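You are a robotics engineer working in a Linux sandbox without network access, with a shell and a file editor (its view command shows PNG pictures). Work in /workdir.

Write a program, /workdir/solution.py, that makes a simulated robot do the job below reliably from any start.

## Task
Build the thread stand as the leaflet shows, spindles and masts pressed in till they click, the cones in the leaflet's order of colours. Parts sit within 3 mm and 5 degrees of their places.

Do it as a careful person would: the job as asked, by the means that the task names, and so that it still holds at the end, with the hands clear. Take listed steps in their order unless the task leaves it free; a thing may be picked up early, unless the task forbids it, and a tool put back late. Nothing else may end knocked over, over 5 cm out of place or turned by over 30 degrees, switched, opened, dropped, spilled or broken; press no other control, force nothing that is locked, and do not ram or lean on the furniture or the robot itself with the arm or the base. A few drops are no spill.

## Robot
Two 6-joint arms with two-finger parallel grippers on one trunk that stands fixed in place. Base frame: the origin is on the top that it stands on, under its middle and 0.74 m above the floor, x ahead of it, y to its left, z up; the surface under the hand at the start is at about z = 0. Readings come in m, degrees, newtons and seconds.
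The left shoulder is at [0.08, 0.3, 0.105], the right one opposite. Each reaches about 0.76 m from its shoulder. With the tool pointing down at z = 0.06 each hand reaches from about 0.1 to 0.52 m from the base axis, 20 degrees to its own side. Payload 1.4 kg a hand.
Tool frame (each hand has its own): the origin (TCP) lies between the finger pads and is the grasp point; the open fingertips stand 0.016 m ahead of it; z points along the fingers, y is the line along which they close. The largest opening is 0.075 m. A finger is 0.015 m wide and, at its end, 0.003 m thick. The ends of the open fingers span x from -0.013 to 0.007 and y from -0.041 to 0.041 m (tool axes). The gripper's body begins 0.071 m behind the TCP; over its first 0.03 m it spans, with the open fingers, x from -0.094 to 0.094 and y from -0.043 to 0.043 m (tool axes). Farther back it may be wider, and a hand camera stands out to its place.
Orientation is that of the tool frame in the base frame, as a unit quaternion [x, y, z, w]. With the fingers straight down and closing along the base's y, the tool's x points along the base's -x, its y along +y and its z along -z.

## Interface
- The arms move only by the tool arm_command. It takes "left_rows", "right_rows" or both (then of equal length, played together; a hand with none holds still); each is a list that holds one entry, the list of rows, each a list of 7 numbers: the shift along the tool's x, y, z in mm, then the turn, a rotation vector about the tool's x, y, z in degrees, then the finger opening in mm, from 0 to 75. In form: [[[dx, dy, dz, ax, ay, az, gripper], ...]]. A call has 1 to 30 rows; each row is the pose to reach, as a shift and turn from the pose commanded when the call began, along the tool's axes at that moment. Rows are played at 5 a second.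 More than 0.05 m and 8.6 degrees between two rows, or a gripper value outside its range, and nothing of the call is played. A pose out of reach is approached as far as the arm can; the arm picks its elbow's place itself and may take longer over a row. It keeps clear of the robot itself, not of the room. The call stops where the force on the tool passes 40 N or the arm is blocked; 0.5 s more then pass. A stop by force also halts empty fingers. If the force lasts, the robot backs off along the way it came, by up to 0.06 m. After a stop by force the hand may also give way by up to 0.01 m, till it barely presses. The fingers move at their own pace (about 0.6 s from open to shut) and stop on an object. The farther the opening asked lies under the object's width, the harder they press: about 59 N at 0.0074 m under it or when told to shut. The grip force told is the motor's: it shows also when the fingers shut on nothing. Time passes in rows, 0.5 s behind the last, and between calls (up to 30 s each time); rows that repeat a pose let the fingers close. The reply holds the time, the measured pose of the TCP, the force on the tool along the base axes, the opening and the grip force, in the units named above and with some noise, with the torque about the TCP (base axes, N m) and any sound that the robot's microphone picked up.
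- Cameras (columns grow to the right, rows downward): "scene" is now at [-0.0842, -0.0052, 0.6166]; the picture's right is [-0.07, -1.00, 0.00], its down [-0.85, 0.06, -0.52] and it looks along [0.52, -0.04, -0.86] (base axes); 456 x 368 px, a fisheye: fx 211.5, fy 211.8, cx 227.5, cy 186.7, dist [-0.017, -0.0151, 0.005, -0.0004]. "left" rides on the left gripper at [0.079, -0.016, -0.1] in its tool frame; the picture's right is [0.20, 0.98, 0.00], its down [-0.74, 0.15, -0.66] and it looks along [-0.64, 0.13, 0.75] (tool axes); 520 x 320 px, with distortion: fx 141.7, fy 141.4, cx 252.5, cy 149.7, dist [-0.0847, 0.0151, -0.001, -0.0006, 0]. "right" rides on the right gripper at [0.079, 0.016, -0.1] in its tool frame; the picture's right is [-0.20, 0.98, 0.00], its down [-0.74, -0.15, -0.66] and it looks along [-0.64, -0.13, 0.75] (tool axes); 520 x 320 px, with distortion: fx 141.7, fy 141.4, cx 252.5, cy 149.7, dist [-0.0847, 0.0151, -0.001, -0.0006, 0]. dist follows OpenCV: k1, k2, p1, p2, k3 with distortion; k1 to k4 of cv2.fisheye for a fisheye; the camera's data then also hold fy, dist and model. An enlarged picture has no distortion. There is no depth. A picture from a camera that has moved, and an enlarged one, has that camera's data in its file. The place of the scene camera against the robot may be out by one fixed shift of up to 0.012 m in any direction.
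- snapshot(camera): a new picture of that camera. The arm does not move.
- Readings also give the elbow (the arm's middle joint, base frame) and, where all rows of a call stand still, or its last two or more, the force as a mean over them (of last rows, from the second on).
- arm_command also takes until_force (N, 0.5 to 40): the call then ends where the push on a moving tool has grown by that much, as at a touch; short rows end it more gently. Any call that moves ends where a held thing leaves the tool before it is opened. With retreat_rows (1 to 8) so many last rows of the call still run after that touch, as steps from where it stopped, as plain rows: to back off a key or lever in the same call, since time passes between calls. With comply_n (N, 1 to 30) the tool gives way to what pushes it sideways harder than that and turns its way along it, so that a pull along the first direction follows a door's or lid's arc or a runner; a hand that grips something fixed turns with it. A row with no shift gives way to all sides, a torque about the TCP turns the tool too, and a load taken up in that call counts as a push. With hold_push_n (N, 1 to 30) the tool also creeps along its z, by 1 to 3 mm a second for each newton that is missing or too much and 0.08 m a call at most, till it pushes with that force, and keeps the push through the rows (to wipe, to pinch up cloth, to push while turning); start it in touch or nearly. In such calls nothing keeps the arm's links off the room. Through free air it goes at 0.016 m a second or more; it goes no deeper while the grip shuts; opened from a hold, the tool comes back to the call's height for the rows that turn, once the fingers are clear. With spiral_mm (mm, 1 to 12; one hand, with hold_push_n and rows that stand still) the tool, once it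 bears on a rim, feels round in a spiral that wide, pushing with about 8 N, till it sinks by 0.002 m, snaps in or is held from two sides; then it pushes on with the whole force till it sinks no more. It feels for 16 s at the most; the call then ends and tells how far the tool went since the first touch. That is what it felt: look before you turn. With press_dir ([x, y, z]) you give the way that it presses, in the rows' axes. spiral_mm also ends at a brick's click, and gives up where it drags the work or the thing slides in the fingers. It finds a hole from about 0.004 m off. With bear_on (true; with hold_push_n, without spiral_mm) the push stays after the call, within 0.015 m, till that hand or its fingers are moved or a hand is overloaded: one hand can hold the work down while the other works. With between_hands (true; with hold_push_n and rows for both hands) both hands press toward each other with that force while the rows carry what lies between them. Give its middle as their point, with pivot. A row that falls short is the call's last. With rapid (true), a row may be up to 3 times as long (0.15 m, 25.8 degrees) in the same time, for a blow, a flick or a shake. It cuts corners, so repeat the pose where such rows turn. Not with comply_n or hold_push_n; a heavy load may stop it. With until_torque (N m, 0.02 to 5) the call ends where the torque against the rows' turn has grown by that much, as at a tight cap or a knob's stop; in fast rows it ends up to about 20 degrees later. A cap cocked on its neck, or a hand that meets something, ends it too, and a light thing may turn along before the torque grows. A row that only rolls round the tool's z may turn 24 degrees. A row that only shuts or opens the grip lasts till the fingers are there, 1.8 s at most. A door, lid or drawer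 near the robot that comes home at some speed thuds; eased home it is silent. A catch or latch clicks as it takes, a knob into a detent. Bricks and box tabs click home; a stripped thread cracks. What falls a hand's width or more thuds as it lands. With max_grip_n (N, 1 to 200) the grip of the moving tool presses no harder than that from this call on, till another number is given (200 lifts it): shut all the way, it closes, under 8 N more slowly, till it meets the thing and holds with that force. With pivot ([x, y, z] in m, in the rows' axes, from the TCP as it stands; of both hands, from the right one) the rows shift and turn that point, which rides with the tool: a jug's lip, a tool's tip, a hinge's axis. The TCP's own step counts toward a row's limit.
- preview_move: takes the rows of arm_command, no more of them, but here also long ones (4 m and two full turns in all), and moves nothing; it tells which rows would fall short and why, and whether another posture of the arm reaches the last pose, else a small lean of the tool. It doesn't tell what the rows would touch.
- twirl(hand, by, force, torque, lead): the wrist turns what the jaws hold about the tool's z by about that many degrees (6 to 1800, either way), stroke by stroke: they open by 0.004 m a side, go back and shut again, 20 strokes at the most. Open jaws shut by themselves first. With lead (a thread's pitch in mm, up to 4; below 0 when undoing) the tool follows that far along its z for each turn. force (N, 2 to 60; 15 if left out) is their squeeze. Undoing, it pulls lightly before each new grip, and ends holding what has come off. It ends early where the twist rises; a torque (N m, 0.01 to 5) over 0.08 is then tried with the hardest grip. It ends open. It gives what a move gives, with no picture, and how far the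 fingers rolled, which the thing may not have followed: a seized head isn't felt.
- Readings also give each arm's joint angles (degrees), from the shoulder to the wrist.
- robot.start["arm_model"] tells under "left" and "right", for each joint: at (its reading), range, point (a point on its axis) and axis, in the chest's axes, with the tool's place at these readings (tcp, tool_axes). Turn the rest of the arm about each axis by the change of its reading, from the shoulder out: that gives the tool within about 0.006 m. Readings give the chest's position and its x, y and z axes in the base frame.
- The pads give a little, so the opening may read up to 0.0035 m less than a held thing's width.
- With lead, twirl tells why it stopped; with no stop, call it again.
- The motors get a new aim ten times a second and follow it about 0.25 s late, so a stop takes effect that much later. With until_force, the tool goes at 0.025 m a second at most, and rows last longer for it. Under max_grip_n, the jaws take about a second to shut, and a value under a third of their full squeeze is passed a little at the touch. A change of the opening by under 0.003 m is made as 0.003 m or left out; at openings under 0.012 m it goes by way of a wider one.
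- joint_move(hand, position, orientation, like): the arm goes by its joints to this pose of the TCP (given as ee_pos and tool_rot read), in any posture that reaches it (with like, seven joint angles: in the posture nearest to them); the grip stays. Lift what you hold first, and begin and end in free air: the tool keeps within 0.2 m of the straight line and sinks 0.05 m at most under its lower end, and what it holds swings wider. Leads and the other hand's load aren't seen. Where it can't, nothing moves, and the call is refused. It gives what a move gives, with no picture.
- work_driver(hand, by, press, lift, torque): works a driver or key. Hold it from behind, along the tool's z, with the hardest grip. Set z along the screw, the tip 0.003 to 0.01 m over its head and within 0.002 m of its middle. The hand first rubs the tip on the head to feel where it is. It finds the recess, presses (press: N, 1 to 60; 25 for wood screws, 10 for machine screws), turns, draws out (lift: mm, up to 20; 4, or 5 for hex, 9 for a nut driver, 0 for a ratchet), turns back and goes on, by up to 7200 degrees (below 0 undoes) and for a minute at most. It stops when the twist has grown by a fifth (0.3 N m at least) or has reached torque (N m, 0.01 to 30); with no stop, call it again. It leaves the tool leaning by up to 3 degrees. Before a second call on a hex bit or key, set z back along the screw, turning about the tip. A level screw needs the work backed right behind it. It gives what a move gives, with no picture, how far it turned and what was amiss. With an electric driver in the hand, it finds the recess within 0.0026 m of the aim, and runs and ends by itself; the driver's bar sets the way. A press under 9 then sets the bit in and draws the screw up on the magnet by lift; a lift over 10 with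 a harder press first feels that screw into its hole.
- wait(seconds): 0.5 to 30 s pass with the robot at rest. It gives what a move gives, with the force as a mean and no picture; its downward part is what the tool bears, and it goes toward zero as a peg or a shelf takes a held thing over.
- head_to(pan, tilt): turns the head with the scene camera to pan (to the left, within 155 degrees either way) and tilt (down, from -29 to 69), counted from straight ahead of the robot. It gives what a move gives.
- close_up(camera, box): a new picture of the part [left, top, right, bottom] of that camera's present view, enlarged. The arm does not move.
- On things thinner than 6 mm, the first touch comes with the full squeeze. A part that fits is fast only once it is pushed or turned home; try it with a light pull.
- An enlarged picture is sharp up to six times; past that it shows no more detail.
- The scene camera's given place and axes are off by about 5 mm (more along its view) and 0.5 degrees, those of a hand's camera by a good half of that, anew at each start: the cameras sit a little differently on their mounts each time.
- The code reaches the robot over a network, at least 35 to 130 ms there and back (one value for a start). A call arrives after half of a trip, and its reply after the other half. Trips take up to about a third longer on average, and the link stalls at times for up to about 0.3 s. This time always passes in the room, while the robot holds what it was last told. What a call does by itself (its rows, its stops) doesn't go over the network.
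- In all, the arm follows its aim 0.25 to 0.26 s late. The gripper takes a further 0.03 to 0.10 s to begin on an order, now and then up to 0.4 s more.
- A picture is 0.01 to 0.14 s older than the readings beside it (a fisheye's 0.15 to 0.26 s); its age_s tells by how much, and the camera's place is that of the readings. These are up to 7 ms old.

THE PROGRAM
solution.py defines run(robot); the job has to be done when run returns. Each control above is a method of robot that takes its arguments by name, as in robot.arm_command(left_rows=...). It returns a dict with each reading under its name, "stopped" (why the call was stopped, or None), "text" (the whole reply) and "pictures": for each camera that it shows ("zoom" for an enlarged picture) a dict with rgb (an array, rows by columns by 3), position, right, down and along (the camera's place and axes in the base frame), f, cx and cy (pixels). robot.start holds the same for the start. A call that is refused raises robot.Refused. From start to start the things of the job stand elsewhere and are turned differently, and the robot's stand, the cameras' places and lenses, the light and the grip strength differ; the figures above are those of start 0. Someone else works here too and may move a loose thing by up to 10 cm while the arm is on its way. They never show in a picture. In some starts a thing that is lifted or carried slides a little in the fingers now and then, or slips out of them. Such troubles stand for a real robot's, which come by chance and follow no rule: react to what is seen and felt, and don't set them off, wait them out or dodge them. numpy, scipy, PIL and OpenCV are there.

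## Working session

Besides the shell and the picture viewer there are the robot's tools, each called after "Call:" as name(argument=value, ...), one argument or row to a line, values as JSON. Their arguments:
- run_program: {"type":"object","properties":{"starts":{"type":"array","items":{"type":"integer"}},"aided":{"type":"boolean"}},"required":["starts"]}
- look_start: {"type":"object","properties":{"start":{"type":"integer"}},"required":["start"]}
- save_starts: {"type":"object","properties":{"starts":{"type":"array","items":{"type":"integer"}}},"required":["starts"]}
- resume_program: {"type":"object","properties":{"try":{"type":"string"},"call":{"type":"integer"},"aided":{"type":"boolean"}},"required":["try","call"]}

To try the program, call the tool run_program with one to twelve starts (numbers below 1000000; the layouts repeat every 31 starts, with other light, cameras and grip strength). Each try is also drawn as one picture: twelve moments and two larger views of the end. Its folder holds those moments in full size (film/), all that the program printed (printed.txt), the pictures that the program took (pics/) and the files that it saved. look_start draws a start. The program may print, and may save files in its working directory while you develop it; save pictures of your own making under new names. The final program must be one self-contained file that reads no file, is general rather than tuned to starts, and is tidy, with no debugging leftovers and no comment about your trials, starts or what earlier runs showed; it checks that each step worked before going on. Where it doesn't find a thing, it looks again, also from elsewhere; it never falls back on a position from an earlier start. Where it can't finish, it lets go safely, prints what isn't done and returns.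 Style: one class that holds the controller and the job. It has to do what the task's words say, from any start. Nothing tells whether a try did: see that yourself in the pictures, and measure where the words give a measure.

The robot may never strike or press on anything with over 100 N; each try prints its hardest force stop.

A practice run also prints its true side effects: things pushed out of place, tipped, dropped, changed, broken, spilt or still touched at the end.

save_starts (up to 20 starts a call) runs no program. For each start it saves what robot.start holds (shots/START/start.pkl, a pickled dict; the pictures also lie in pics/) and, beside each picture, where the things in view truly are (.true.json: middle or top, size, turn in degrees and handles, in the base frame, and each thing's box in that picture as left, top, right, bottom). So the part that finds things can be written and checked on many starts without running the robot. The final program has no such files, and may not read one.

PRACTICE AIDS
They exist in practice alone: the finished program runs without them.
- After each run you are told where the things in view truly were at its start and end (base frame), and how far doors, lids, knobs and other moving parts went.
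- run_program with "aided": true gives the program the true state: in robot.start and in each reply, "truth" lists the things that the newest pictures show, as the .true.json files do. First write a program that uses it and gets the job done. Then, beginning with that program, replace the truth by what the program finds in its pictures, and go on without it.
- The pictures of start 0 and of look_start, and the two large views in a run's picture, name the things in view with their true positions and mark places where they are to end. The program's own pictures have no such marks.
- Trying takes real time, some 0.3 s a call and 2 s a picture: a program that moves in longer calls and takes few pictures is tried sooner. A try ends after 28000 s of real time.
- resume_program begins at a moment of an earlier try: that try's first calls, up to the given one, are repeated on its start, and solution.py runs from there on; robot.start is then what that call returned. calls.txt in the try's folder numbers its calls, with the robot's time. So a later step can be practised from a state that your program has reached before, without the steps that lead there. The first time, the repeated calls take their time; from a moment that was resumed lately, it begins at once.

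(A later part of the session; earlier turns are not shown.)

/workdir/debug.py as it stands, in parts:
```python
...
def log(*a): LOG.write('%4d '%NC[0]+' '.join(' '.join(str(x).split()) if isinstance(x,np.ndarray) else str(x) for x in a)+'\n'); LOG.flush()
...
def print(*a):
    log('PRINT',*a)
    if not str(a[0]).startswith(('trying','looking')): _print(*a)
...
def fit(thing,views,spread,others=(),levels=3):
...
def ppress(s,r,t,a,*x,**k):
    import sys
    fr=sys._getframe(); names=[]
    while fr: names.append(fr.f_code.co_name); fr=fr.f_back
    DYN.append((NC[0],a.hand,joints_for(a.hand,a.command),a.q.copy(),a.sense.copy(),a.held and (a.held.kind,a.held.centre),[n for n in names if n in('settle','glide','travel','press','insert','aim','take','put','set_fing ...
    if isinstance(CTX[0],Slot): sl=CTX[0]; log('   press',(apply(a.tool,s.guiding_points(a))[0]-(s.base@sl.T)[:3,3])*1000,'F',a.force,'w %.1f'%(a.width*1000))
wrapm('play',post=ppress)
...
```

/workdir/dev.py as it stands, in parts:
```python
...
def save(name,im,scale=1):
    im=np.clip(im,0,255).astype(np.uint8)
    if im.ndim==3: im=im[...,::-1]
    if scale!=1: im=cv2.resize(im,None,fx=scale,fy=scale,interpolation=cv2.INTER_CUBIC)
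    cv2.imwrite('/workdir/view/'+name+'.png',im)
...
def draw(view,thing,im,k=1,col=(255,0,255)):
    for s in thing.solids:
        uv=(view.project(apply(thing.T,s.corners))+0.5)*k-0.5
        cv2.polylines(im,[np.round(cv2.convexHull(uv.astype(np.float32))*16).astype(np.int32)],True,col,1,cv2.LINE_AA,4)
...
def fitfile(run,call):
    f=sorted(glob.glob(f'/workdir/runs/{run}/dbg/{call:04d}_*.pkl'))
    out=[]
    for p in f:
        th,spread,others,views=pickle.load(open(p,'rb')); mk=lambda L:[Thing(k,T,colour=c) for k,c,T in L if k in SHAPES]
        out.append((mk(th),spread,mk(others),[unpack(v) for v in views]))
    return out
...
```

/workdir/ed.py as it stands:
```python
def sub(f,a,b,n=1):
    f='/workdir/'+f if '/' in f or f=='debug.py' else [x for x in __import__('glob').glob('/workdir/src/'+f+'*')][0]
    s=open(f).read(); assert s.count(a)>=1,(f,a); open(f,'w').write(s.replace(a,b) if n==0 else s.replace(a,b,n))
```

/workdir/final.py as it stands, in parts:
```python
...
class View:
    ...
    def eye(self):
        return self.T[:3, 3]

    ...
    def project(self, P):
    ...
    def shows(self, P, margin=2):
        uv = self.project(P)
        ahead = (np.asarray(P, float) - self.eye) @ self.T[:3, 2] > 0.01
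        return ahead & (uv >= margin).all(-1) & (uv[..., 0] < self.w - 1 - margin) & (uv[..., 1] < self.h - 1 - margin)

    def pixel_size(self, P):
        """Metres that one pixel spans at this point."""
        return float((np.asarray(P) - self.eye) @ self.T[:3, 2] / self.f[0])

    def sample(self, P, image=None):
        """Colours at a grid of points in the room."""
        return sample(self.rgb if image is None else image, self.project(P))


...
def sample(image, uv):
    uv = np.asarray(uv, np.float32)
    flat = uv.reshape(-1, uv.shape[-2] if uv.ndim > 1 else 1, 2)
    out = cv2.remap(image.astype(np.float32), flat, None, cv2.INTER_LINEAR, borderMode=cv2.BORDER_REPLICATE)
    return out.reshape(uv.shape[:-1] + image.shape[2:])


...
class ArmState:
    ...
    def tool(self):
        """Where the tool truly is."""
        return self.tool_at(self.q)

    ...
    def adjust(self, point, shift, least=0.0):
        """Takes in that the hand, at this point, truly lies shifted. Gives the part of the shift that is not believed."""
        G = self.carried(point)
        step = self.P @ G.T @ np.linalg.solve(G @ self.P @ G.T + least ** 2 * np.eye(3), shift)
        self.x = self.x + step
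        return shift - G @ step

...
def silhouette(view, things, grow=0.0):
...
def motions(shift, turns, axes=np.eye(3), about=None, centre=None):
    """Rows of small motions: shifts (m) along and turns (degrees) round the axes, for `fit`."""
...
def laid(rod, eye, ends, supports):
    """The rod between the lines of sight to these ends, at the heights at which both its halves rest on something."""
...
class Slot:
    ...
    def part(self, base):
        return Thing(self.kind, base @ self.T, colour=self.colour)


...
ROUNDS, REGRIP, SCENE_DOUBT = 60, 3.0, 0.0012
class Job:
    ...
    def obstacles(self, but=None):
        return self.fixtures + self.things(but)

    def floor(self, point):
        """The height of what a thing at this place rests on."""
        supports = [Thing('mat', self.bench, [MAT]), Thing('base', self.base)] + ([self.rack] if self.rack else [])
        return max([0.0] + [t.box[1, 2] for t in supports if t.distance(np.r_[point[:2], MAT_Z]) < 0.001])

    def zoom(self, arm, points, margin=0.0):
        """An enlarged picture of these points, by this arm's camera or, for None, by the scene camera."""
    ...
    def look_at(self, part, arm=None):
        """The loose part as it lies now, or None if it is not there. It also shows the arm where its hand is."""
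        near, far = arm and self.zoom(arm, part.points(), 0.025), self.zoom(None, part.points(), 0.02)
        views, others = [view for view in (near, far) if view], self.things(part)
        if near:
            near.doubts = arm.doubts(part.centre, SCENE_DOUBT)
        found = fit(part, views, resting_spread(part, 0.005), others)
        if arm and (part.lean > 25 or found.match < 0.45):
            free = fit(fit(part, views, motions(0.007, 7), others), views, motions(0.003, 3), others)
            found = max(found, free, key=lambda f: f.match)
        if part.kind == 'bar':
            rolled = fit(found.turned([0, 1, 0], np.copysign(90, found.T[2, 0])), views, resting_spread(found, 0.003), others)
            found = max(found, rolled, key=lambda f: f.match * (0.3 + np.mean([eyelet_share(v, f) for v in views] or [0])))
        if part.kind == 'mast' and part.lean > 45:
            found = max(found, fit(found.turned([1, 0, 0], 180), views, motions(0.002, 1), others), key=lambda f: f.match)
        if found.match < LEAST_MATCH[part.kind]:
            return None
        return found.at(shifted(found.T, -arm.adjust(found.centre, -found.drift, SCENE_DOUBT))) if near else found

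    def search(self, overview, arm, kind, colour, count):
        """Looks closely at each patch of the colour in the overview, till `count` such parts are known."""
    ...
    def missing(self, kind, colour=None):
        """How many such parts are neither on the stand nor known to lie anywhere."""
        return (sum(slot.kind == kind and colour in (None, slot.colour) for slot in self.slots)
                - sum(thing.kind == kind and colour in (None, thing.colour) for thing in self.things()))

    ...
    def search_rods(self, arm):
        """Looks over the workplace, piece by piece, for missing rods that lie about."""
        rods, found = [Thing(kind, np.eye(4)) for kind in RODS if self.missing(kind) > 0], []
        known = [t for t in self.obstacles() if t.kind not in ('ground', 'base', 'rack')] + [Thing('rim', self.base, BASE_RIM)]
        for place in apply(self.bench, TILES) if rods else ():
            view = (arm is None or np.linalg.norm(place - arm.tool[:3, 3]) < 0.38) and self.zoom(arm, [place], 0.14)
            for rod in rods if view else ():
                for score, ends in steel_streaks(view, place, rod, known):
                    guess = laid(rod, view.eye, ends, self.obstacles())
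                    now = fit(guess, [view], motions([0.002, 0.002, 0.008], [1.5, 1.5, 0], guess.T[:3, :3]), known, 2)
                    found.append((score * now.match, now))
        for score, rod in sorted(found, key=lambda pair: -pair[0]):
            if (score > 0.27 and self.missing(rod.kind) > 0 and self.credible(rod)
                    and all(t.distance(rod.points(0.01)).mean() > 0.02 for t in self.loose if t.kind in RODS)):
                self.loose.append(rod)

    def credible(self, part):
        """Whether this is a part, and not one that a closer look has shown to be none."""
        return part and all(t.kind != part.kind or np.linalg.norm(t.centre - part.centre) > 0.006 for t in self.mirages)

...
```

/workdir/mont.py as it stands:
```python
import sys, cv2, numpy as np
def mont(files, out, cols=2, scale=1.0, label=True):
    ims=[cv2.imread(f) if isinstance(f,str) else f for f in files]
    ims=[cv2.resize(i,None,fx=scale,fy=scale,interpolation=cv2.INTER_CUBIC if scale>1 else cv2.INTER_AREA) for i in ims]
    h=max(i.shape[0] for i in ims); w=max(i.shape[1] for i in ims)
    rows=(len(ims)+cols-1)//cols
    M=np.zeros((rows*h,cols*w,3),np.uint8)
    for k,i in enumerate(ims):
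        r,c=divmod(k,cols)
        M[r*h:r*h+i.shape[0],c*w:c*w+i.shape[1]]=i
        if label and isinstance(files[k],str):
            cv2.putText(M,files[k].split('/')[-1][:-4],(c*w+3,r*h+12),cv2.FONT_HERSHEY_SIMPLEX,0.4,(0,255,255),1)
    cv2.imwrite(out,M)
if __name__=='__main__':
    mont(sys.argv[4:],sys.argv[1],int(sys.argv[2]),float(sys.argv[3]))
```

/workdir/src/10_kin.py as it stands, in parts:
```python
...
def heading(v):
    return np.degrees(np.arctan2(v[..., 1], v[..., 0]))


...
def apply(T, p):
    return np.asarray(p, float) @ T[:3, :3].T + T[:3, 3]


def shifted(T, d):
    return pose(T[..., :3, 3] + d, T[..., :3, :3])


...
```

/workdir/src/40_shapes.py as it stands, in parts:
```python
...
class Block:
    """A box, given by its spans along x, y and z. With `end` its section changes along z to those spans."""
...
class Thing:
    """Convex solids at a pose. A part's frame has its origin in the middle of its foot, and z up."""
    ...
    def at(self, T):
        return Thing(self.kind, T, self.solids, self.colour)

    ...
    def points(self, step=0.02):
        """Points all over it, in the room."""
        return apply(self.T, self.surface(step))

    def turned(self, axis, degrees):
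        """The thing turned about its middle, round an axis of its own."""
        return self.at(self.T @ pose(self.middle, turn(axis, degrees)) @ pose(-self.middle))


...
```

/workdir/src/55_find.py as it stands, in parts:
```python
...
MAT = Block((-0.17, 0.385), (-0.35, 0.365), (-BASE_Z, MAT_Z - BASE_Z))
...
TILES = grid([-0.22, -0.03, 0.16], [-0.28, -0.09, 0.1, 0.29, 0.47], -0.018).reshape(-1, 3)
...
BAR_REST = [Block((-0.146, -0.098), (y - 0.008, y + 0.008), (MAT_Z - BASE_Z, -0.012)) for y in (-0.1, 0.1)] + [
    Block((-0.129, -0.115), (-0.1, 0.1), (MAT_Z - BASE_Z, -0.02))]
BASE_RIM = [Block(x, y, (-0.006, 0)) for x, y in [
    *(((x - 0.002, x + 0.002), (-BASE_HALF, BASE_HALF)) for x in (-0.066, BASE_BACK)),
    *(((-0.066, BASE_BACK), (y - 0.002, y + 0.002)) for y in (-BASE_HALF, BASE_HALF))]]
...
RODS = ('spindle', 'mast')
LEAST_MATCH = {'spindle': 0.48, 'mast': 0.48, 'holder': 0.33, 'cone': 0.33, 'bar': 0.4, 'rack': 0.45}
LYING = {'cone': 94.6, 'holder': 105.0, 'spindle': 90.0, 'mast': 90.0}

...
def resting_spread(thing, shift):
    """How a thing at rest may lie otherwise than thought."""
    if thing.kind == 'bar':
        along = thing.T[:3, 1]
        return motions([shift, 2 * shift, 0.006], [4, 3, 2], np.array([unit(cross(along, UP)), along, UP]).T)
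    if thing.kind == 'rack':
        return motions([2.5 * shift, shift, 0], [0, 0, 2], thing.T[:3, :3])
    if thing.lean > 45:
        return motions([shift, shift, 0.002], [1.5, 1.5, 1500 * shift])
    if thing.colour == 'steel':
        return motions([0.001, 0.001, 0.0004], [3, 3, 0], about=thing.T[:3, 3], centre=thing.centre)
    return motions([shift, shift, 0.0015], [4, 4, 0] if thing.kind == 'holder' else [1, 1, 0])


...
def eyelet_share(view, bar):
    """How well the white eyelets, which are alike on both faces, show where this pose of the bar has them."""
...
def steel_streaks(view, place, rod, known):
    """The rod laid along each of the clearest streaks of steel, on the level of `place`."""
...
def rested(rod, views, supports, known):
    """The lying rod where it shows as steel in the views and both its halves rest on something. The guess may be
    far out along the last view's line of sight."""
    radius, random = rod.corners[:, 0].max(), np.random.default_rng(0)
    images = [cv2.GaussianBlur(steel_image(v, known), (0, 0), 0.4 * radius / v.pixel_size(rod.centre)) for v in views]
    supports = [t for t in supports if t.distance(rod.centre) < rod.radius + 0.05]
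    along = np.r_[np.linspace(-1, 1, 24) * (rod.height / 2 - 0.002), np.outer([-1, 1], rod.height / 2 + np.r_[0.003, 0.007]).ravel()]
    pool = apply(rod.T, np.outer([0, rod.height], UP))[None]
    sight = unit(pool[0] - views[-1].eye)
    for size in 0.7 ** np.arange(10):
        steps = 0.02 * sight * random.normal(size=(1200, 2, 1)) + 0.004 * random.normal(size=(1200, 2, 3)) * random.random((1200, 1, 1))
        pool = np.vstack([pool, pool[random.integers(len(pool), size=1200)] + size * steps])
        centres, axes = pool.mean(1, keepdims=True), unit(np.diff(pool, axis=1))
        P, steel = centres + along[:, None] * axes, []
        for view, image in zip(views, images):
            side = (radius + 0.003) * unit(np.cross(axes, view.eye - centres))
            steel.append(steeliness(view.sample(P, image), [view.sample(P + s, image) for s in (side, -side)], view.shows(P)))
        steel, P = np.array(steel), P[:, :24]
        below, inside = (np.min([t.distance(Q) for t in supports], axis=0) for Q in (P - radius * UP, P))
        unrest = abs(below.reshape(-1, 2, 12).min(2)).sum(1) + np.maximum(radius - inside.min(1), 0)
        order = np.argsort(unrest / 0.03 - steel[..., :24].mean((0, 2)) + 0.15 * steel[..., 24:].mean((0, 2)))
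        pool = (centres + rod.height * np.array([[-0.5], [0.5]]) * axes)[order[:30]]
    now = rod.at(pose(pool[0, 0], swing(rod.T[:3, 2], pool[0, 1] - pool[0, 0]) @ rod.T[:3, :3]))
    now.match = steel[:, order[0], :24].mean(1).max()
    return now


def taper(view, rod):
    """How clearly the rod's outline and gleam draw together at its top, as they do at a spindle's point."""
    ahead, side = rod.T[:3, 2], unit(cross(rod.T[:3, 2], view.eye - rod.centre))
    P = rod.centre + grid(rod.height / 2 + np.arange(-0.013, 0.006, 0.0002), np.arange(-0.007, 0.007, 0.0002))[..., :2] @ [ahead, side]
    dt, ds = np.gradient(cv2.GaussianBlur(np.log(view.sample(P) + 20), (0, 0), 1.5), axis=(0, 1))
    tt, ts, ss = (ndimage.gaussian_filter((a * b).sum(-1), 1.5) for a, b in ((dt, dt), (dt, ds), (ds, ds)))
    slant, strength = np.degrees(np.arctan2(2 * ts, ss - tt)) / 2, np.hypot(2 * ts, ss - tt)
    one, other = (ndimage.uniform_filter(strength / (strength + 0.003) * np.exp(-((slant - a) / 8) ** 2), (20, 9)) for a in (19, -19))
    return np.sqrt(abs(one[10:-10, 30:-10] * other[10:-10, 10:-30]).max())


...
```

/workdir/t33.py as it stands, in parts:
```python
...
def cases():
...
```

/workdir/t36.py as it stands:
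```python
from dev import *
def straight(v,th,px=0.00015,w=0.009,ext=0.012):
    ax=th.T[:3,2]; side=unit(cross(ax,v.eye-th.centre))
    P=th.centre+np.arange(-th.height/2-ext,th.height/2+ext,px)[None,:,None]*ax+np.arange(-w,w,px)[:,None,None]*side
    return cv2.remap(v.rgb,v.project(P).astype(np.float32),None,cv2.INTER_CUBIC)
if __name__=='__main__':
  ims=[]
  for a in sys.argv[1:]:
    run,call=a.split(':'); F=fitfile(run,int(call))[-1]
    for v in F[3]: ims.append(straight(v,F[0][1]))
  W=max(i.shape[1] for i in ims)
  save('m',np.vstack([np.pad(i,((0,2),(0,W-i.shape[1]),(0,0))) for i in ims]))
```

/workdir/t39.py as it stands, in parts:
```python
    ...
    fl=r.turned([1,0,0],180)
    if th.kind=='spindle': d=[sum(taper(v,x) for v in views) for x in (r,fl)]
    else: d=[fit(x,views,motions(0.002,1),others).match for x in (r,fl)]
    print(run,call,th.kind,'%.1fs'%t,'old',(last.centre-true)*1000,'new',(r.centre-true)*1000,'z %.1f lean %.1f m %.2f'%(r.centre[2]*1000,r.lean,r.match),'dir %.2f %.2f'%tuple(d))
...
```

View /workdir/view/m.png

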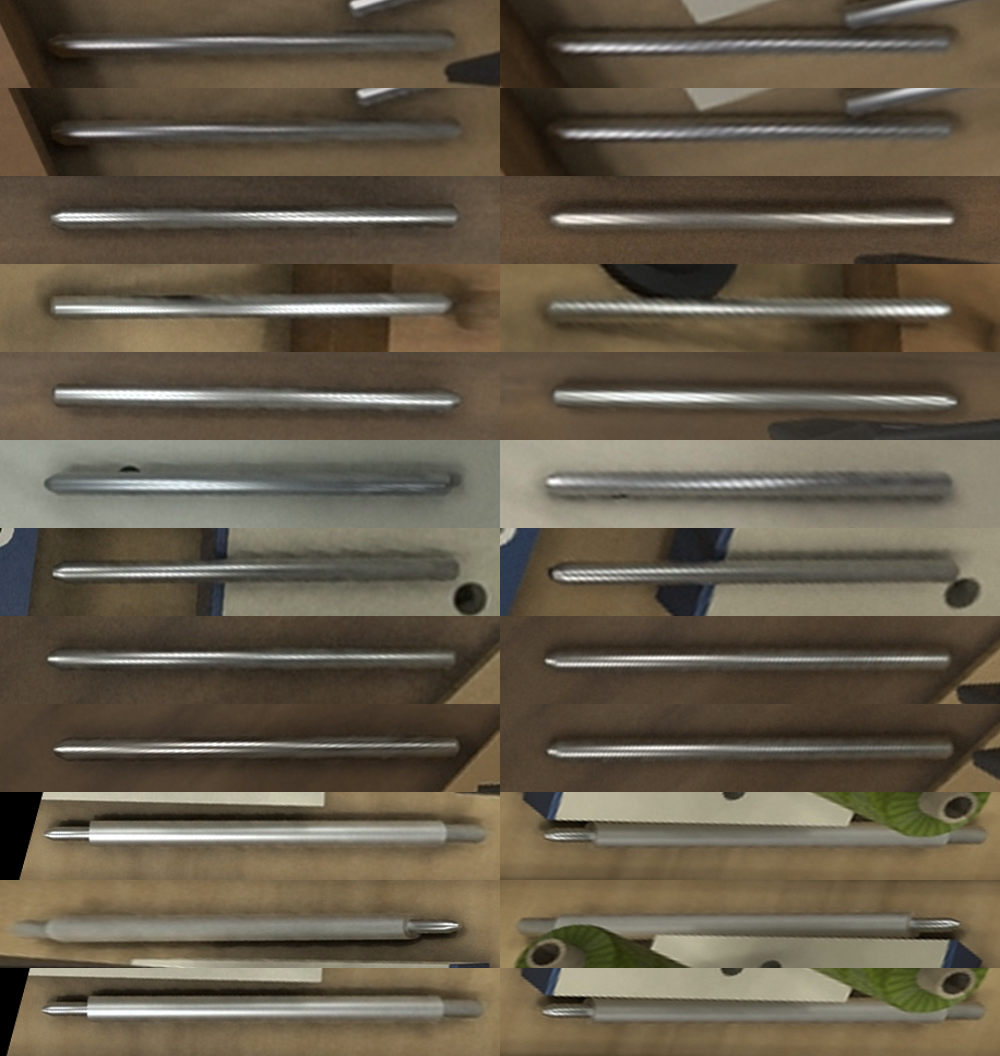

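```bash
cd /workdir && grep -n "axis=-1, keepdims" src/10_kin.py && cat > t40.py <<'E'
from t36 import *
import re,time
np.set_printoptions(precision=1)
# masts lying: all fit files with lean>45
import itertools
for d in sorted(glob.glob('runs/01[5-7]_start*')):
    run=d.split('/')[-1]
    if not os.path.exists(d+'/log.txt'): continue
    calls=sorted({int(l[:4]) for l in open(d+'/log.txt') if ' fit mast' in l and float(re.search(r'lean (\S+)',l).group(1))>60 and 'nv 2' in l})
    for call in calls[:6]:
        F=fitfile(run,call)
        if not F: continue
        (th,f),spread,others,views=F[0]
        if not others: continue
        bench=[o for o in others if o.kind=='base'][0].T
        sup=others+[Thing('ground', np.eye(4), [Block((-0.3, 1), (-1, 1), (-0.2, 0))]),Thing('ground', bench, [MAT]), Thing('rest', bench, BAR_REST)]
        known=[o for o in others if o.kind not in('base','rack')]
        r=rested(th,views,sup,known); fl=r.turned([1,0,0],180)
        print(run,call,'m %.2f'%r.match,r.centre*1000,'top heading %.0f'%heading(r.T[:3,2]),'taper',[['%.2f'%taper(v,x) for v in views] for x in (r,fl)])
E
python3 t40.py
```

```text
18:    return v / (np.linalg.norm(v, axis=-1, keepdims=True) + 1e-12)
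017_start39 995 m 0.79 [ 380.1 -287.1   11.6] top heading 3 taper [['0.05', '0.38'], ['0.22', '0.29']]
017_start39 1014 m 0.48 [ 381.8 -287.3   11.5] top heading -177 taper [['0.35', '0.28'], ['0.08', '0.25']]
017_start39 1018 m 0.46 [ 378.7 -287.8   11.5] top heading -177 taper [['0.32', '0.32'], ['0.08', '0.49']]
017_start39 1051 m 0.77 [ 380.8 -287.2   11.5] top heading 3 taper [['0.08', '0.34'], ['0.25', '0.28']]
017_start39 1084 m 0.76 [ 380.  -287.2   11.5] top heading 3 taper [['0.05', '0.36'], ['0.29', '0.30']]
017_start39 1103 m 0.78 [ 379.8 -286.8   11.5] top heading -177 taper [['0.30', '0.27'], ['0.08', '0.47']]
```

```bash
cd /workdir && cat > t41.py <<'E'
from dev import *
import re
np.set_printoptions(precision=1)
n=0
for d in sorted(glob.glob('runs/017_start*')):
    run=d.split('/')[-1]
    fs=sorted(glob.glob(d+'/dbg/*_rack.pkl'))[:1]
    for p in fs:
        (th,f),spread,others,views=fitfile(run,int(p.split('/')[-1][:4]))[0]
        if th.kind!='rack': continue
        out=[]
        for h in (0.028,0.030,0.032,0.034):
            r=Thing('rack',f.T,[Block((-0.149, 0.149), (-0.03, 0.03), (0, h))])
            g=fit(r,views,resting_spread(r,0.003),others); out.append('%.2f %s'%(g.match,(g.T-f.T)[:2,3]*1000))
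        print(run,out)
E
python3 t41.py
```

```text
017_start31 ['0.53 [ 0.  -0.4]', '0.60 [ 0.3 -0.3]', '0.56 [0. 0.]', '0.44 [0. 0.]']
017_start32 ['0.48 [ 0.2 -0.7]', '0.55 [ 0.5 -0.5]', '0.51 [0. 0.]', '0.40 [ 0.3 -0.4]']
017_start33 ['0.52 [ 0.3 -0.6]', '0.60 [ 0.2 -0.4]', '0.58 [0. 0.]', '0.46 [-0.  -0.3]']
017_start34 ['0.50 [ 0.  -0.4]', '0.56 [ 0.  -0.2]', '0.54 [0. 0.]', '0.44 [0. 0.]']
017_start35 ['0.58 [ 0.  -0.2]', '0.61 [0. 0.]', '0.55 [0. 0.]', '0.47 [0. 0.]']
017_start37 ['0.52 [ 0.3 -0.4]', '0.59 [ 0.3 -0.4]', '0.56 [0. 0.]', '0.45 [0. 0.]']
017_start39 ['0.55 [ 0.3 -0.4]', '0.60 [0. 0.]', '0.56 [0. 0.]', '0.46 [0. 0.]']
017_start40 ['0.50 [ 0.1 -0.4]', '0.58 [ 0.  -0.4]', '0.56 [0. 0.]', '0.45 [0. 0.]']
017_start44 ['0.55 [ 0.3 -0.4]', '0.62 [0. 0.]', '0.55 [0. 0.]', '0.45 [0. 0.]']
017_start46 ['0.51 [-0.  -0.4]', '0.59 [-0.  -0.4]', '0.59 [0. 0.]', '0.48 [0. 0.]']
017_start47 ['0.53 [ 0.3 -0.4]', '0.60 [ 0.  -0.2]', '0.55 [0. 0.]', '0.45 [0. 0.]']
```

```bash
cd /workdir && cat t35.py; echo ------; cat t33.py | head -40; ls runs | tail -30 | tr '\n' ' '
```

```text
from t33 import *
hand=sys.argv[1]=='h'
R=[];T={}
for s,tiles,rods,obst,bench in cases():
    known=[t for t in obst if t.kind not in('ground','base','rack')]; T[s]=tiles; F=[]
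    for n,(h,v,place) in enumerate(tiles):
        if bool(h)!=hand: continue
        for kind in RODS:
            rod=Thing(kind,np.eye(4))
            for sc,ends in steel_streaks(v,place,rod,known):
                g=laid(rod,v.eye,ends,obst); f=fit(g,[v],motions([0.002,0.002,0.012],[1.5,1.5,0],g.T[:3,:3]),known,2)
                e,k=min((np.linalg.norm(c-f.centre),k) for k,c,y in rods)
                F.append((s,n,kind,f.match,f.seen,e,k,f.T,sc,f.centre,h))
    F.sort(key=lambda r:-r[8]*r[3]); G=[]
    for r in F:
        if all(np.linalg.norm(r[9]-o[9])>0.04 or o[10]!=r[10] for o in G): G.append(r)
    R+=G
ims=[]
R.sort(key=lambda r:-r[8]*r[3]); print(len(R))
for s,n,kind,m,sn,e,k,Tt,sc,c,h in R[:48]:
      v=T[s][n][1]; th=Thing(kind,Tt); im=v.rgb.copy(); draw(v,th,im,1,(0,255,0) if kind=='spindle' else (255,0,255)); w=int(1.4*th.height/v.pixel_size(c))
      im=cv2.resize(cv2.getRectSubPix(im,(w,w),tuple(map(float,np.clip(v.project(th.centre),0,[v.w-1,v.h-1])))),(130,130),interpolation=cv2.INTER_AREA)
      cv2.putText(im,'%d %.2f %.2f %d'%(s,sc,m,e*1000),(2,12),0,0.4,(255,255,0)); ims.append(im)
while len(ims)%8: ims.append(ims[0]*0)
save('m',np.vstack([np.hstack(ims[k:k+8]) for k in range(0,len(ims),8)]))
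------
from dev import *
import time
def cases():
    for s in (2,3,6,8):
        out,truth,base,bench,to_true,loose=pickle.load(open(f'runs/015_start{s}/rods.pkl','rb'))
        seen={}
        for h,p,place,tr in out:
            for t in tr or []:
                if t['name'] in RODS and t['centre'][2]>-0.1: seen.setdefault((t['name'],tuple(np.round(t['centre'],2))),t)
        rods=[(t['name'],apply(inverse(to_true),np.array(t['centre'])),t['yaw']) for t in seen.values()]
        fix=HEAD_POST+[arm_links(hand, np.array([98.0, 12.0, 55.0, 80.0, 0.0, 0.0]))[0] for hand in SIDE]+[Thing('ground', np.eye(4), [Block((-0.3, 1), (-1, 1), (-0.2, 0))]),
                          Thing('ground', bench, [MAT]), Thing('rest', bench, BAR_REST),Thing('leaflet', bench @ LEAFLET_PLACE, [LEAFLET])]+[Thing('leaflet', bench @ T, [block]) for T, block in NEIGHBOURS]
        obst=fix+[Thing('base',base)]+[Thing(k,T,colour=c) for k,c,T in loose]
        yield s,[(h,unpack(p),place) for h,p,place,tr in out],rods,obst,bench
if __name__=='__main__':
  R=[]
  for s,tiles,rods,obst,bench in cases():
    known=[t for t in obst if t.kind not in('ground','base','rack')]
    print(s,[(k,(apply(inverse(bench),c)*1000).round()) for k,c,y in rods],[t.kind for t in obst if t.kind in RODS])
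    for n,(h,v,place) in enumerate(tiles):
        if h: continue
        for kind in RODS:
            rod=Thing(kind,np.eye(4))
            for ends in grey_streaks(v,place,rod,known):
                g=laid(rod,v.eye,ends,obst); f=fit(g,[v],motions([0.002,0.002,0.012],[1.5,1.5,0],g.T[:3,:3]),known,2)
                e,k=min((np.linalg.norm(c-f.centre),k) for k,c,y in rods)
                if f.match>0.4: R.append((s,n,kind,f.match,f.seen,e,k,f.T))
  pickle.dump(R,open('/tmp/R.pkl','wb'))
  ims=[]
  T={s:tiles for s,tiles,*_ in cases()}
  R.sort(key=lambda r:-r[3]*r[4]**0.5)
  for s,n,kind,m,sn,e,k,Tt in R[:48]:
      v=T[s][n][1]; th=Thing(kind,Tt); im=v.rgb.copy(); draw(v,th,im,1,(0,255,0) if e<0.012 and k==kind else (255,0,255))
      im=cv2.resize(cv2.getRectSubPix(im,(240,240),tuple(map(float,v.project(th.centre)))),(130,130),interpolation=cv2.INTER_AREA)
      cv2.putText(im,'%.2f %.2f %d'%(m,sn,e*1000),(2,12),0,0.4,(255,255,0)); ims.append(im)
  save('m',np.vstack([np.hstack(ims[k:k+8]) for k in range(0,len(ims),8)]))
014_start10 014_start12 014_start14 014_start18 014_start19 014_start4 014_start7 015_start0 015_start12 015_start14 015_start19 015_start2 015_start3 015_start4 015_start6 015_start8 016_start12 016_start19 016_start4 017_start31 017_start32 017_start33 017_start34 017_start35 017_start37 017_start39 017_start40 017_start44 017_start46 017_start47 
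```

```bash
cd /workdir && python3 - <<'E'
from ed import sub
sub('40',"(-0.03, 0.03), (0, 0.032))]","(-0.03, 0.03), (0, 0.03))]")
E
cat > t35.py <<'E'
from t33 import *
hand=sys.argv[1]=='h'
R=[];T={}
t0=time.time()
for s,tiles,rods,obst,bench in cases():
    base=[t for t in obst if t.kind=='base'][0].T
    known=[t for t in obst if t.kind not in('ground','base','rack')]+[Thing('rim',base,BASE_RIM)]; T[s]=tiles; F=[]
    for n,(h,v,place) in enumerate(tiles):
        if bool(h)!=hand: continue
        for kind in RODS:
            rod=Thing(kind,np.eye(4))
            for g in steel_streaks(v,place,rod,known):
                r=rested(g,[v],obst,known); f=fit(r,[v],motions([0.001,0.001,0.0005],[0.5,0.5,1]),known,2)
                e,k=min((np.linalg.norm(c-r.centre),k) for k,c,y in rods)
                F.append((s,n,kind,f.match,f.seen,e,k,r.T,r.match,r.centre,h))
    F.sort(key=lambda r:-r[8]*r[3]); G=[]
    for r in F:
        if all(np.linalg.norm(r[9]-o[9])>0.04 or o[10]!=r[10] for o in G): G.append(r)
    R+=G
    print(s,len(F),'%.0fs'%(time.time()-t0))
ims=[]
R.sort(key=lambda r:-r[8]*r[3]); print(len(R))
for s,n,kind,m,sn,e,k,Tt,sc,c,h in R[:48]:
      v=T[s][n][1]; th=Thing(kind,Tt); im=v.rgb.copy(); draw(v,th,im,1,(0,255,0) if kind=='spindle' else (255,0,255)); w=int(1.4*th.height/v.pixel_size(c))
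      im=cv2.resize(cv2.getRectSubPix(im,(w,w),tuple(map(float,np.clip(v.project(th.centre),0,[v.w-1,v.h-1])))),(130,130),interpolation=cv2.INTER_AREA)
      cv2.putText(im,'%d %.2f %.2f %d'%(s,sc,m,e*1000),(2,12),0,0.4,(255,255,0)); ims.append(im)
while len(ims)%8: ims.append(ims[0]*0)
save('m',np.vstack([np.hstack(ims[k:k+8]) for k in range(0,len(ims),8)]))
E
python3 t35.py s
```

```text
2 31 19s
3 31 40s
6 39 61s
8 35 81s
45
```

View /workdir/view/m.png

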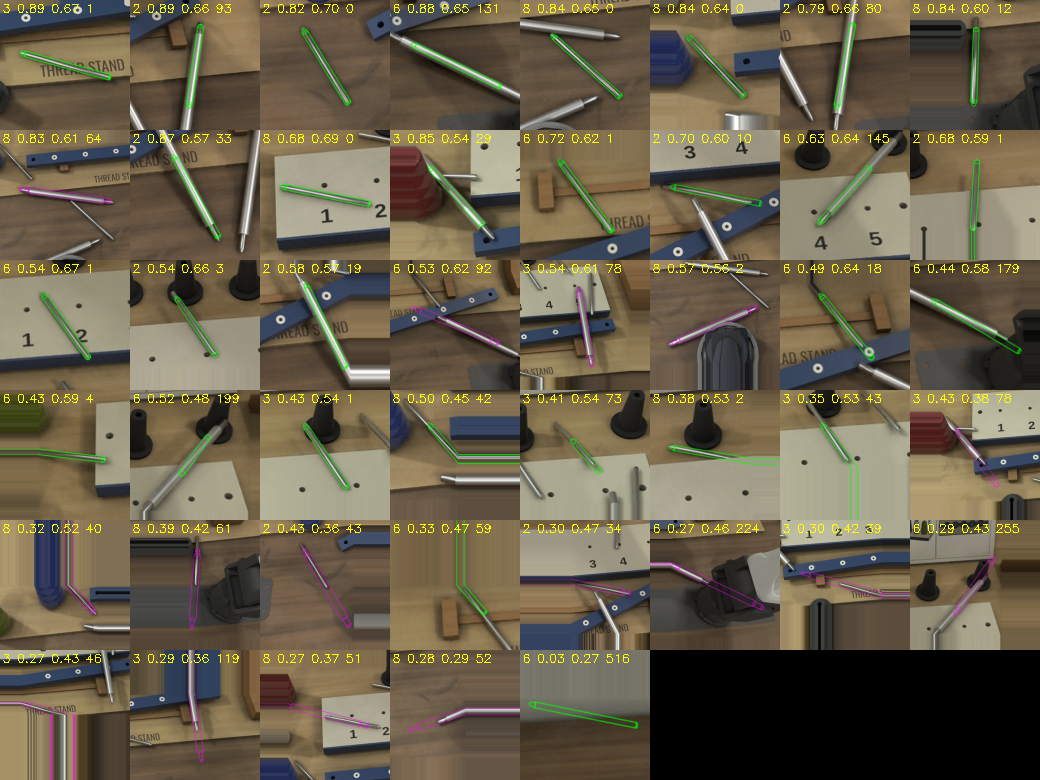

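```bash
cd /workdir && python3 - <<'E'
from ed import sub
sub('55',"""    now.match = steel[:, order[0], :24].mean(1).max()
    return now
""","""    now.match = (steel[:, order[0], :24].mean(1) - 0.4 * steel[:, order[0], 24:].mean(1)).max()
    return now
""")
sub('55','''def taper(view, rod):
    """How clearly the rod's outline and gleam draw together at its top, as they do at a spindle's point."""''','''def taper(view, rod, known):
    """How clearly the rod's outline and gleam draw together at its top, as they do at a point."""''')
sub('55',"""    slant, strength = np.degrees(np.arctan2(2 * ts, ss - tt)) / 2, np.hypot(2 * ts, ss - tt)
""","""    slant = np.degrees(np.arctan2(2 * ts, ss - tt)) / 2
    strength = np.hypot(2 * ts, ss - tt) * view.shows(P) * (1 - view.sample(P, silhouette(view, view.cover + known, 2)))
""")
sub('70','''        found = fit(part, views, resting_spread(part, 0.005), others)
        if arm and (part.lean > 25 or found.match < 0.45):
            free = fit(fit(part, views, motions(0.007, 7), others), views, motions(0.003, 3), others)
            found = max(found, free, key=lambda f: f.match)
        if part.kind == 'bar':
            rolled = fit(found.turned([0, 1, 0], np.copysign(90, found.T[2, 0])), views, resting_spread(found, 0.003), others)
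            found = max(found, rolled, key=lambda f: f.match * (0.3 + np.mean([eyelet_share(v, f) for v in views] or [0])))
        if part.kind == 'mast' and part.lean > 45:
            found = max(found, fit(found.turned([1, 0, 0], 180), views, motions(0.002, 1), others), key=lambda f: f.match)
        if found.match < LEAST_MATCH[part.kind]:
            return None
        return found.at(shifted(found.T, -arm.adjust(found.centre, -found.drift, SCENE_DOUBT))) if near else found
''','''        if not views:
            return None
        found = (self.fit_lying_rod if part.kind in RODS and part.lean > 20 else self.fit_at_rest)(part, views, others)
        return found.at(shifted(found.T, -arm.adjust(found.centre, -found.drift, SCENE_DOUBT))) if found and near else found

    def fit_at_rest(self, part, views, others):
        found = fit(part, views, resting_spread(part, 0.005), others)
        if len(views) > 1 and (part.lean > 25 or found.match < 0.45):
            free = fit(fit(part, views, motions(0.007, 7), others), views, motions(0.003, 3), others)
            found = max(found, free, key=lambda f: f.match)
        if part.kind == 'bar':
            rolled = fit(found.turned([0, 1, 0], np.copysign(90, found.T[2, 0])), views, resting_spread(found, 0.003), others)
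            found = max(found, rolled, key=lambda f: f.match * (0.3 + np.mean([eyelet_share(v, f) for v in views])))
        return found if found.match > LEAST_MATCH[part.kind] else None

    def fit_lying_rod(self, rod, views, others):
        """The rod on what it rests on, with its point at the end where that shows."""
        known = self.clutter(rod)
        found = rested(rod, views, self.obstacles(rod), known)
        if found.match < LEAST_STEEL:
            return None
        found = max(found, found.turned([1, 0, 0], 180), key=lambda f: sum(taper(view, f, known) for view in views))
        return fit(found, views, motions([0.001, 0.001, 0.0003], [0.3, 0.3, 1]), others)
''')
sub('70','''    def floor(self, point):''','''    def clutter(self, but=None):
        """What hides a lying rod, or might be taken for one."""
        return [t for t in self.obstacles(but) if t.kind not in ('ground', 'base', 'rack')] + [Thing('rim', self.base, BASE_RIM)]

    def floor(self, point):''')
sub('70','''        known = [t for t in self.obstacles() if t.kind not in ('ground', 'base', 'rack')] + [Thing('rim', self.base, BASE_RIM)]
        for place in apply(self.bench, TILES) if rods else ():
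            view = (arm is None or np.linalg.norm(place - arm.tool[:3, 3]) < 0.38) and self.zoom(arm, [place], 0.14)
            for rod in rods if view else ():
                for score, ends in steel_streaks(view, place, rod, known):
                    guess = laid(rod, view.eye, ends, self.obstacles())
                    now = fit(guess, [view], motions([0.002, 0.002, 0.008], [1.5, 1.5, 0], guess.T[:3, :3]), known, 2)
                    found.append((score * now.match, now))
        for score, rod in sorted(found, key=lambda pair: -pair[0]):
            if (score > 0.27 and self.missing(rod.kind) > 0 and self.credible(rod)
''','''        supports, known = self.obstacles(), self.clutter()
        for place in apply(self.bench, TILES) if rods else ():
            view = (arm is None or np.linalg.norm(place - arm.tool[:3, 3]) < 0.38) and self.zoom(arm, [place], 0.14)
            for rod in rods if view else ():
                found += [rested(guess, [view], supports, known) for guess in steel_streaks(view, place, rod, known)]
        for rod in sorted(found, key=lambda t: -t.match * t.height):
            if (rod.match > LEAST_STEEL and self.missing(rod.kind) > 0 and self.credible(rod)
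''')
sub('55',"LYING = {","LEAST_STEEL = 0.3\nLYING = {")
sub('55',"""    if thing.lean > 45:
        return motions([shift, shift, 0.002], [1.5, 1.5, 1500 * shift])""","""    if thing.lean > 45:
        return motions([shift, shift, 0.002], [1.5, 1.5, 1500 * shift])""")
sub('debug.py',"if isinstance(CTX[0],Slot): sl","if isinstance(CTX[0],Slot) and a.held: sl")
sub('./t39.py',"d=[sum(taper(v,x) for v in views) for x in (r,fl)]","pass")
sub('./t39.py',"else: d=[fit(x,views,motions(0.002,1),others).match for x in (r,fl)]","d=[sum(taper(v,x,known) for v in views) for x in (r,fl)]\n    if len(views)>1: views[0].doubts=np.eye(3)*0.002\n    g=fit(r if d[0]>d[1] else fl,views,motions([0.001, 0.001, 0.0003], [0.3, 0.3, 1]),others); print('   fit',(g.centre-true)*1000,'drift',g.drift*1000,'%.2f'%g.match,end=' ')")
sub('./t39.py',"known=[o for o in others if o.kind not in('base','rack')]","known=[o for o in others if o.kind not in('base','rack')]+[Thing('rim',bench,BASE_RIM)]")
sub('./t40.py',"taper(v,x)","taper(v,x,known)")
E
python3 t39.py; python3 t40.py
```

```text
   fit [-0.5 -0.1  0.1] drift [ 1.4 -0.8  1.3] 0.69 32 293 spindle 0.4s old [ 2.4  1.4 -4.6] new [-0.   0.5  0. ] z 9.0 lean 90.0 m 0.82 dir 0.14 0.22
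   fit [-0.3  0.2  0. ] drift [2.4 0.  0.1] 0.64 32 289 spindle 0.4s old [ 4.8  3.4 -6.1] new [0.3 0.2 0.1] z 9.1 lean 89.9 m 0.83 dir 0.13 0.58
   fit [-2.3  0.1 -0. ] drift [0. 0. 0.] 0.68 31 367 spindle 0.2s old [-3.4  2.9  3.1] new [-0.1  0.3  0. ] z 3.0 lean 90.0 m 0.89 dir 0.10 0.19
   fit [-4.2  2.4  0.1] drift [ 1.8 -1.6  1.2] 0.65 31 300 spindle 0.3s old [ 0.2 -2.1 -1. ] new [-4.5  2.7  0. ] z 33.0 lean 90.0 m 0.59 dir 0.20 0.44
   fit [-0.2 -0.8  0.1] drift [0. 0. 0.] 0.63 34 357 spindle 0.2s old [-1.8  0.6  2.5] new [-1.  -0.5  0. ] z 39.0 lean 90.0 m 0.73 dir 0.12 0.00
   fit [-2.2  0.2  0. ] drift [0. 0. 0.] 0.71 35 309 spindle 0.3s old [-0.5  1.2  1.7] new [-1.1  0.2  0. ] z 9.0 lean 90.0 m 0.76 dir 0.09 0.39
   fit [nan nan nan] drift [ 0.5 -0.2 -0.9] 0.64 37 259 spindle 0.3s old [nan nan nan] new [nan nan nan] z 33.0 lean 90.0 m 0.70 dir 0.20 0.24
   fit [-1.  -1.  -0.6] drift [ 0.2 -1.5 -0.9] 0.59 39 345 spindle 0.3s old [-0.1 -2.2 -7.6] new [-0.2 -0.2 -0.6] z 25.4 lean 70.2 m 0.81 dir 0.30 0.13
   fit [-2.6 -1.9  0. ] drift [0. 0. 0.] 0.63 39 390 spindle 0.2s old [-2.5 -0.1 -0.6] new [-1.4 -0.9  0. ] z 3.0 lean 90.0 m 0.78 dir 0.01 0.11
   fit [-0.4 -0.1  0.1] drift [-0.5  1.1 -0.6] 0.64 44 165 spindle 0.3s old [ 1.1 -0.  -2. ] new [-0.7  0.3 -0. ] z 33.0 lean 90.0 m 0.70 dir 0.22 0.35
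   fit [ 0.7 -1.3  0. ] drift [-0.3 -0.1 -1.6] 0.59 46 314 spindle 0.3s old [ 1.5 -2.1 -0.4] new [ 0.6 -1.1  0. ] z 39.0 lean 90.0 m 0.86 dir 0.17 0.63
   fit [0.2 0.3 0. ] drift [ 0.8 -0.8  0.6] 0.69 47 153 spindle 0.3s old [ 2.4  1.1 -1.8] new [0.5 0.9 0.1] z 33.0 lean 90.1 m 0.69 dir 0.11 0.46
   fit [-2.1  0.  -0. ] drift [0. 0. 0.] 0.69 40 167 spindle 0.3s old [ 2.1  0.  -0.8] new [-2.3 -0.2  0. ] z 33.0 lean 90.0 m 0.57 dir 0.06 0.41
   fit [-2.1  1.2 -0.2] drift [ 2.6 -1.1  0.5] 0.62 40 338 spindle 0.3s old [-0.2 -0.3  3. ] new [-0.6  1.  -0. ] z 3.0 lean 90.0 m 0.88 dir 0.16 0.50
   fit [-1.4  1.5 -0.1] drift [ 2.9 -0.1 -2.1] 0.61 40 378 spindle 0.3s old [-2.3  1.9  2.4] new [-0.8  1.1 -0. ] z 3.0 lean 90.0 m 0.86 dir 0.17 0.53
   fit [nan nan nan] drift [1.7 3.9 1.5] 0.60 39 995 mast 0.5s old [nan nan nan] new [nan nan nan] z 11.5 lean 90.0 m 0.74 dir 0.09 0.51
   fit [nan nan nan] drift [0. 0. 0.] 0.48 39 1014 mast 0.5s old [nan nan nan] new [nan nan nan] z 11.5 lean 90.0 m 0.46 dir 0.22 0.04
   fit [nan nan nan] drift [ 0.4  3.8 -0.5] 0.60 39 1051 mast 0.5s old [nan nan nan] new [nan nan nan] z 11.5 lean 90.0 m 0.76 dir 0.09 0.54
017_start39 995 m 0.77 [ 380.1 -287.1   11.6] top heading 3 taper [['0.05', '0.05'], ['0.22', '0.29']]
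017_start39 1014 m 0.48 [ 381.8 -287.3   11.5] top heading -177 taper [['0.00', '0.28'], ['0.00', '0.06']]
017_start39 1018 m 0.46 [ 378.7 -287.8   11.5] top heading -177 taper [['0.00', '0.32'], ['0.00', '0.05']]
017_start39 1051 m 0.76 [ 380.8 -287.2   11.5] top heading 3 taper [['0.08', '0.06'], ['0.25', '0.28']]
017_start39 1084 m 0.76 [ 380.  -287.2   11.5] top heading 3 taper [['0.05', '0.06'], ['0.29', '0.30']]
017_start39 1103 m 0.78 [ 379.8 -286.8   11.5] top heading -177 taper [['0.30', '0.27'], ['0.08', '0.06']]
```

```bash
cd /workdir && cat > t42.py <<'E'
from dev import *
ims=[]
for run,call in [('31',367),('34',357),('35',309),('39',390),('40',167),('39',1014)]:
    (th,f),spread,others,views=fitfile('017_start'+run,call)[0]
    row=[]
    for v in views:
        im=v.rgb.copy(); uv=v.project(f.points(0.01))
        print(run,call,[round(float(sample(silhouette(v,[c]),uv[None]).mean()),2) for c in v.cover])
        m=silhouette(v,v.cover)>0; im[m]=im[m]*0.7+np.array([70,0,0]); 
        c=np.zeros((300,300,3),np.uint8); k=300/max(im.shape[:2]); s=cv2.resize(im,None,fx=k,fy=k)[:300,:300]; c[:s.shape[0],:s.shape[1]]=s; row.append(c)
    ims.append(np.hstack(row))
save('m',np.vstack([np.hstack(ims[k:k+2]) for k in (0,2,4)]))
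E
python3 t42.py
```

```text
31 367 [0.0, 0.0, 0.0, 0.0, 1.0, 0.0, 0.0, 0.0, 0.0, 0.0]
31 367 [0.0, 0.0, 0.0, 0.0, 0.0, 0.0, 0.0, 0.0, 0.0, 0.0, 0.0, 0.0]
34 357 [0.0, 0.0, 0.0, 0.0, 1.0, 0.0, 0.0, 0.0, 0.0, 0.0]
34 357 [0.0, 0.0, 0.0, 0.0, 0.3, 0.0, 0.0, 0.0, 0.0, 0.0, 0.0, 0.0]
35 309 [0.0, 0.0, 0.0, 0.0, 1.0, 0.0, 0.0, 0.0, 0.0, 0.0]
35 309 [0.0, 0.0, 0.0, 0.0, 0.0, 0.0, 0.0, 0.0, 0.0, 0.0, 0.0, 0.0]
39 390 [0.0, 0.0, 0.0, 0.0, 1.0, 0.0, 0.0, 0.0, 0.0, 0.0]
39 390 [0.0, 0.0, 0.07, 0.0, 0.0, 0.0, 0.0, 0.0, 0.0, 0.0, 0.0, 0.0]
40 167 [0.0, 0.0, 0.0, 0.0, 1.0, 0.0, 0.0, 0.0, 0.0, 0.0]
40 167 [0.0, 0.0, 0.0, 0.0, 0.0, 0.0, 0.0, 0.0, 0.0, 0.0, 0.0, 0.0]
39 1014 [0.0, 0.0, 0.0, 0.0, 1.0, 0.0, 0.0, 0.0, 0.0, 0.0]
39 1014 [0.0, 0.0, 0.0, 0.0, 0.0, 0.0, 0.0, 0.0, 0.0, 0.0, 0.0, 0.0]
```

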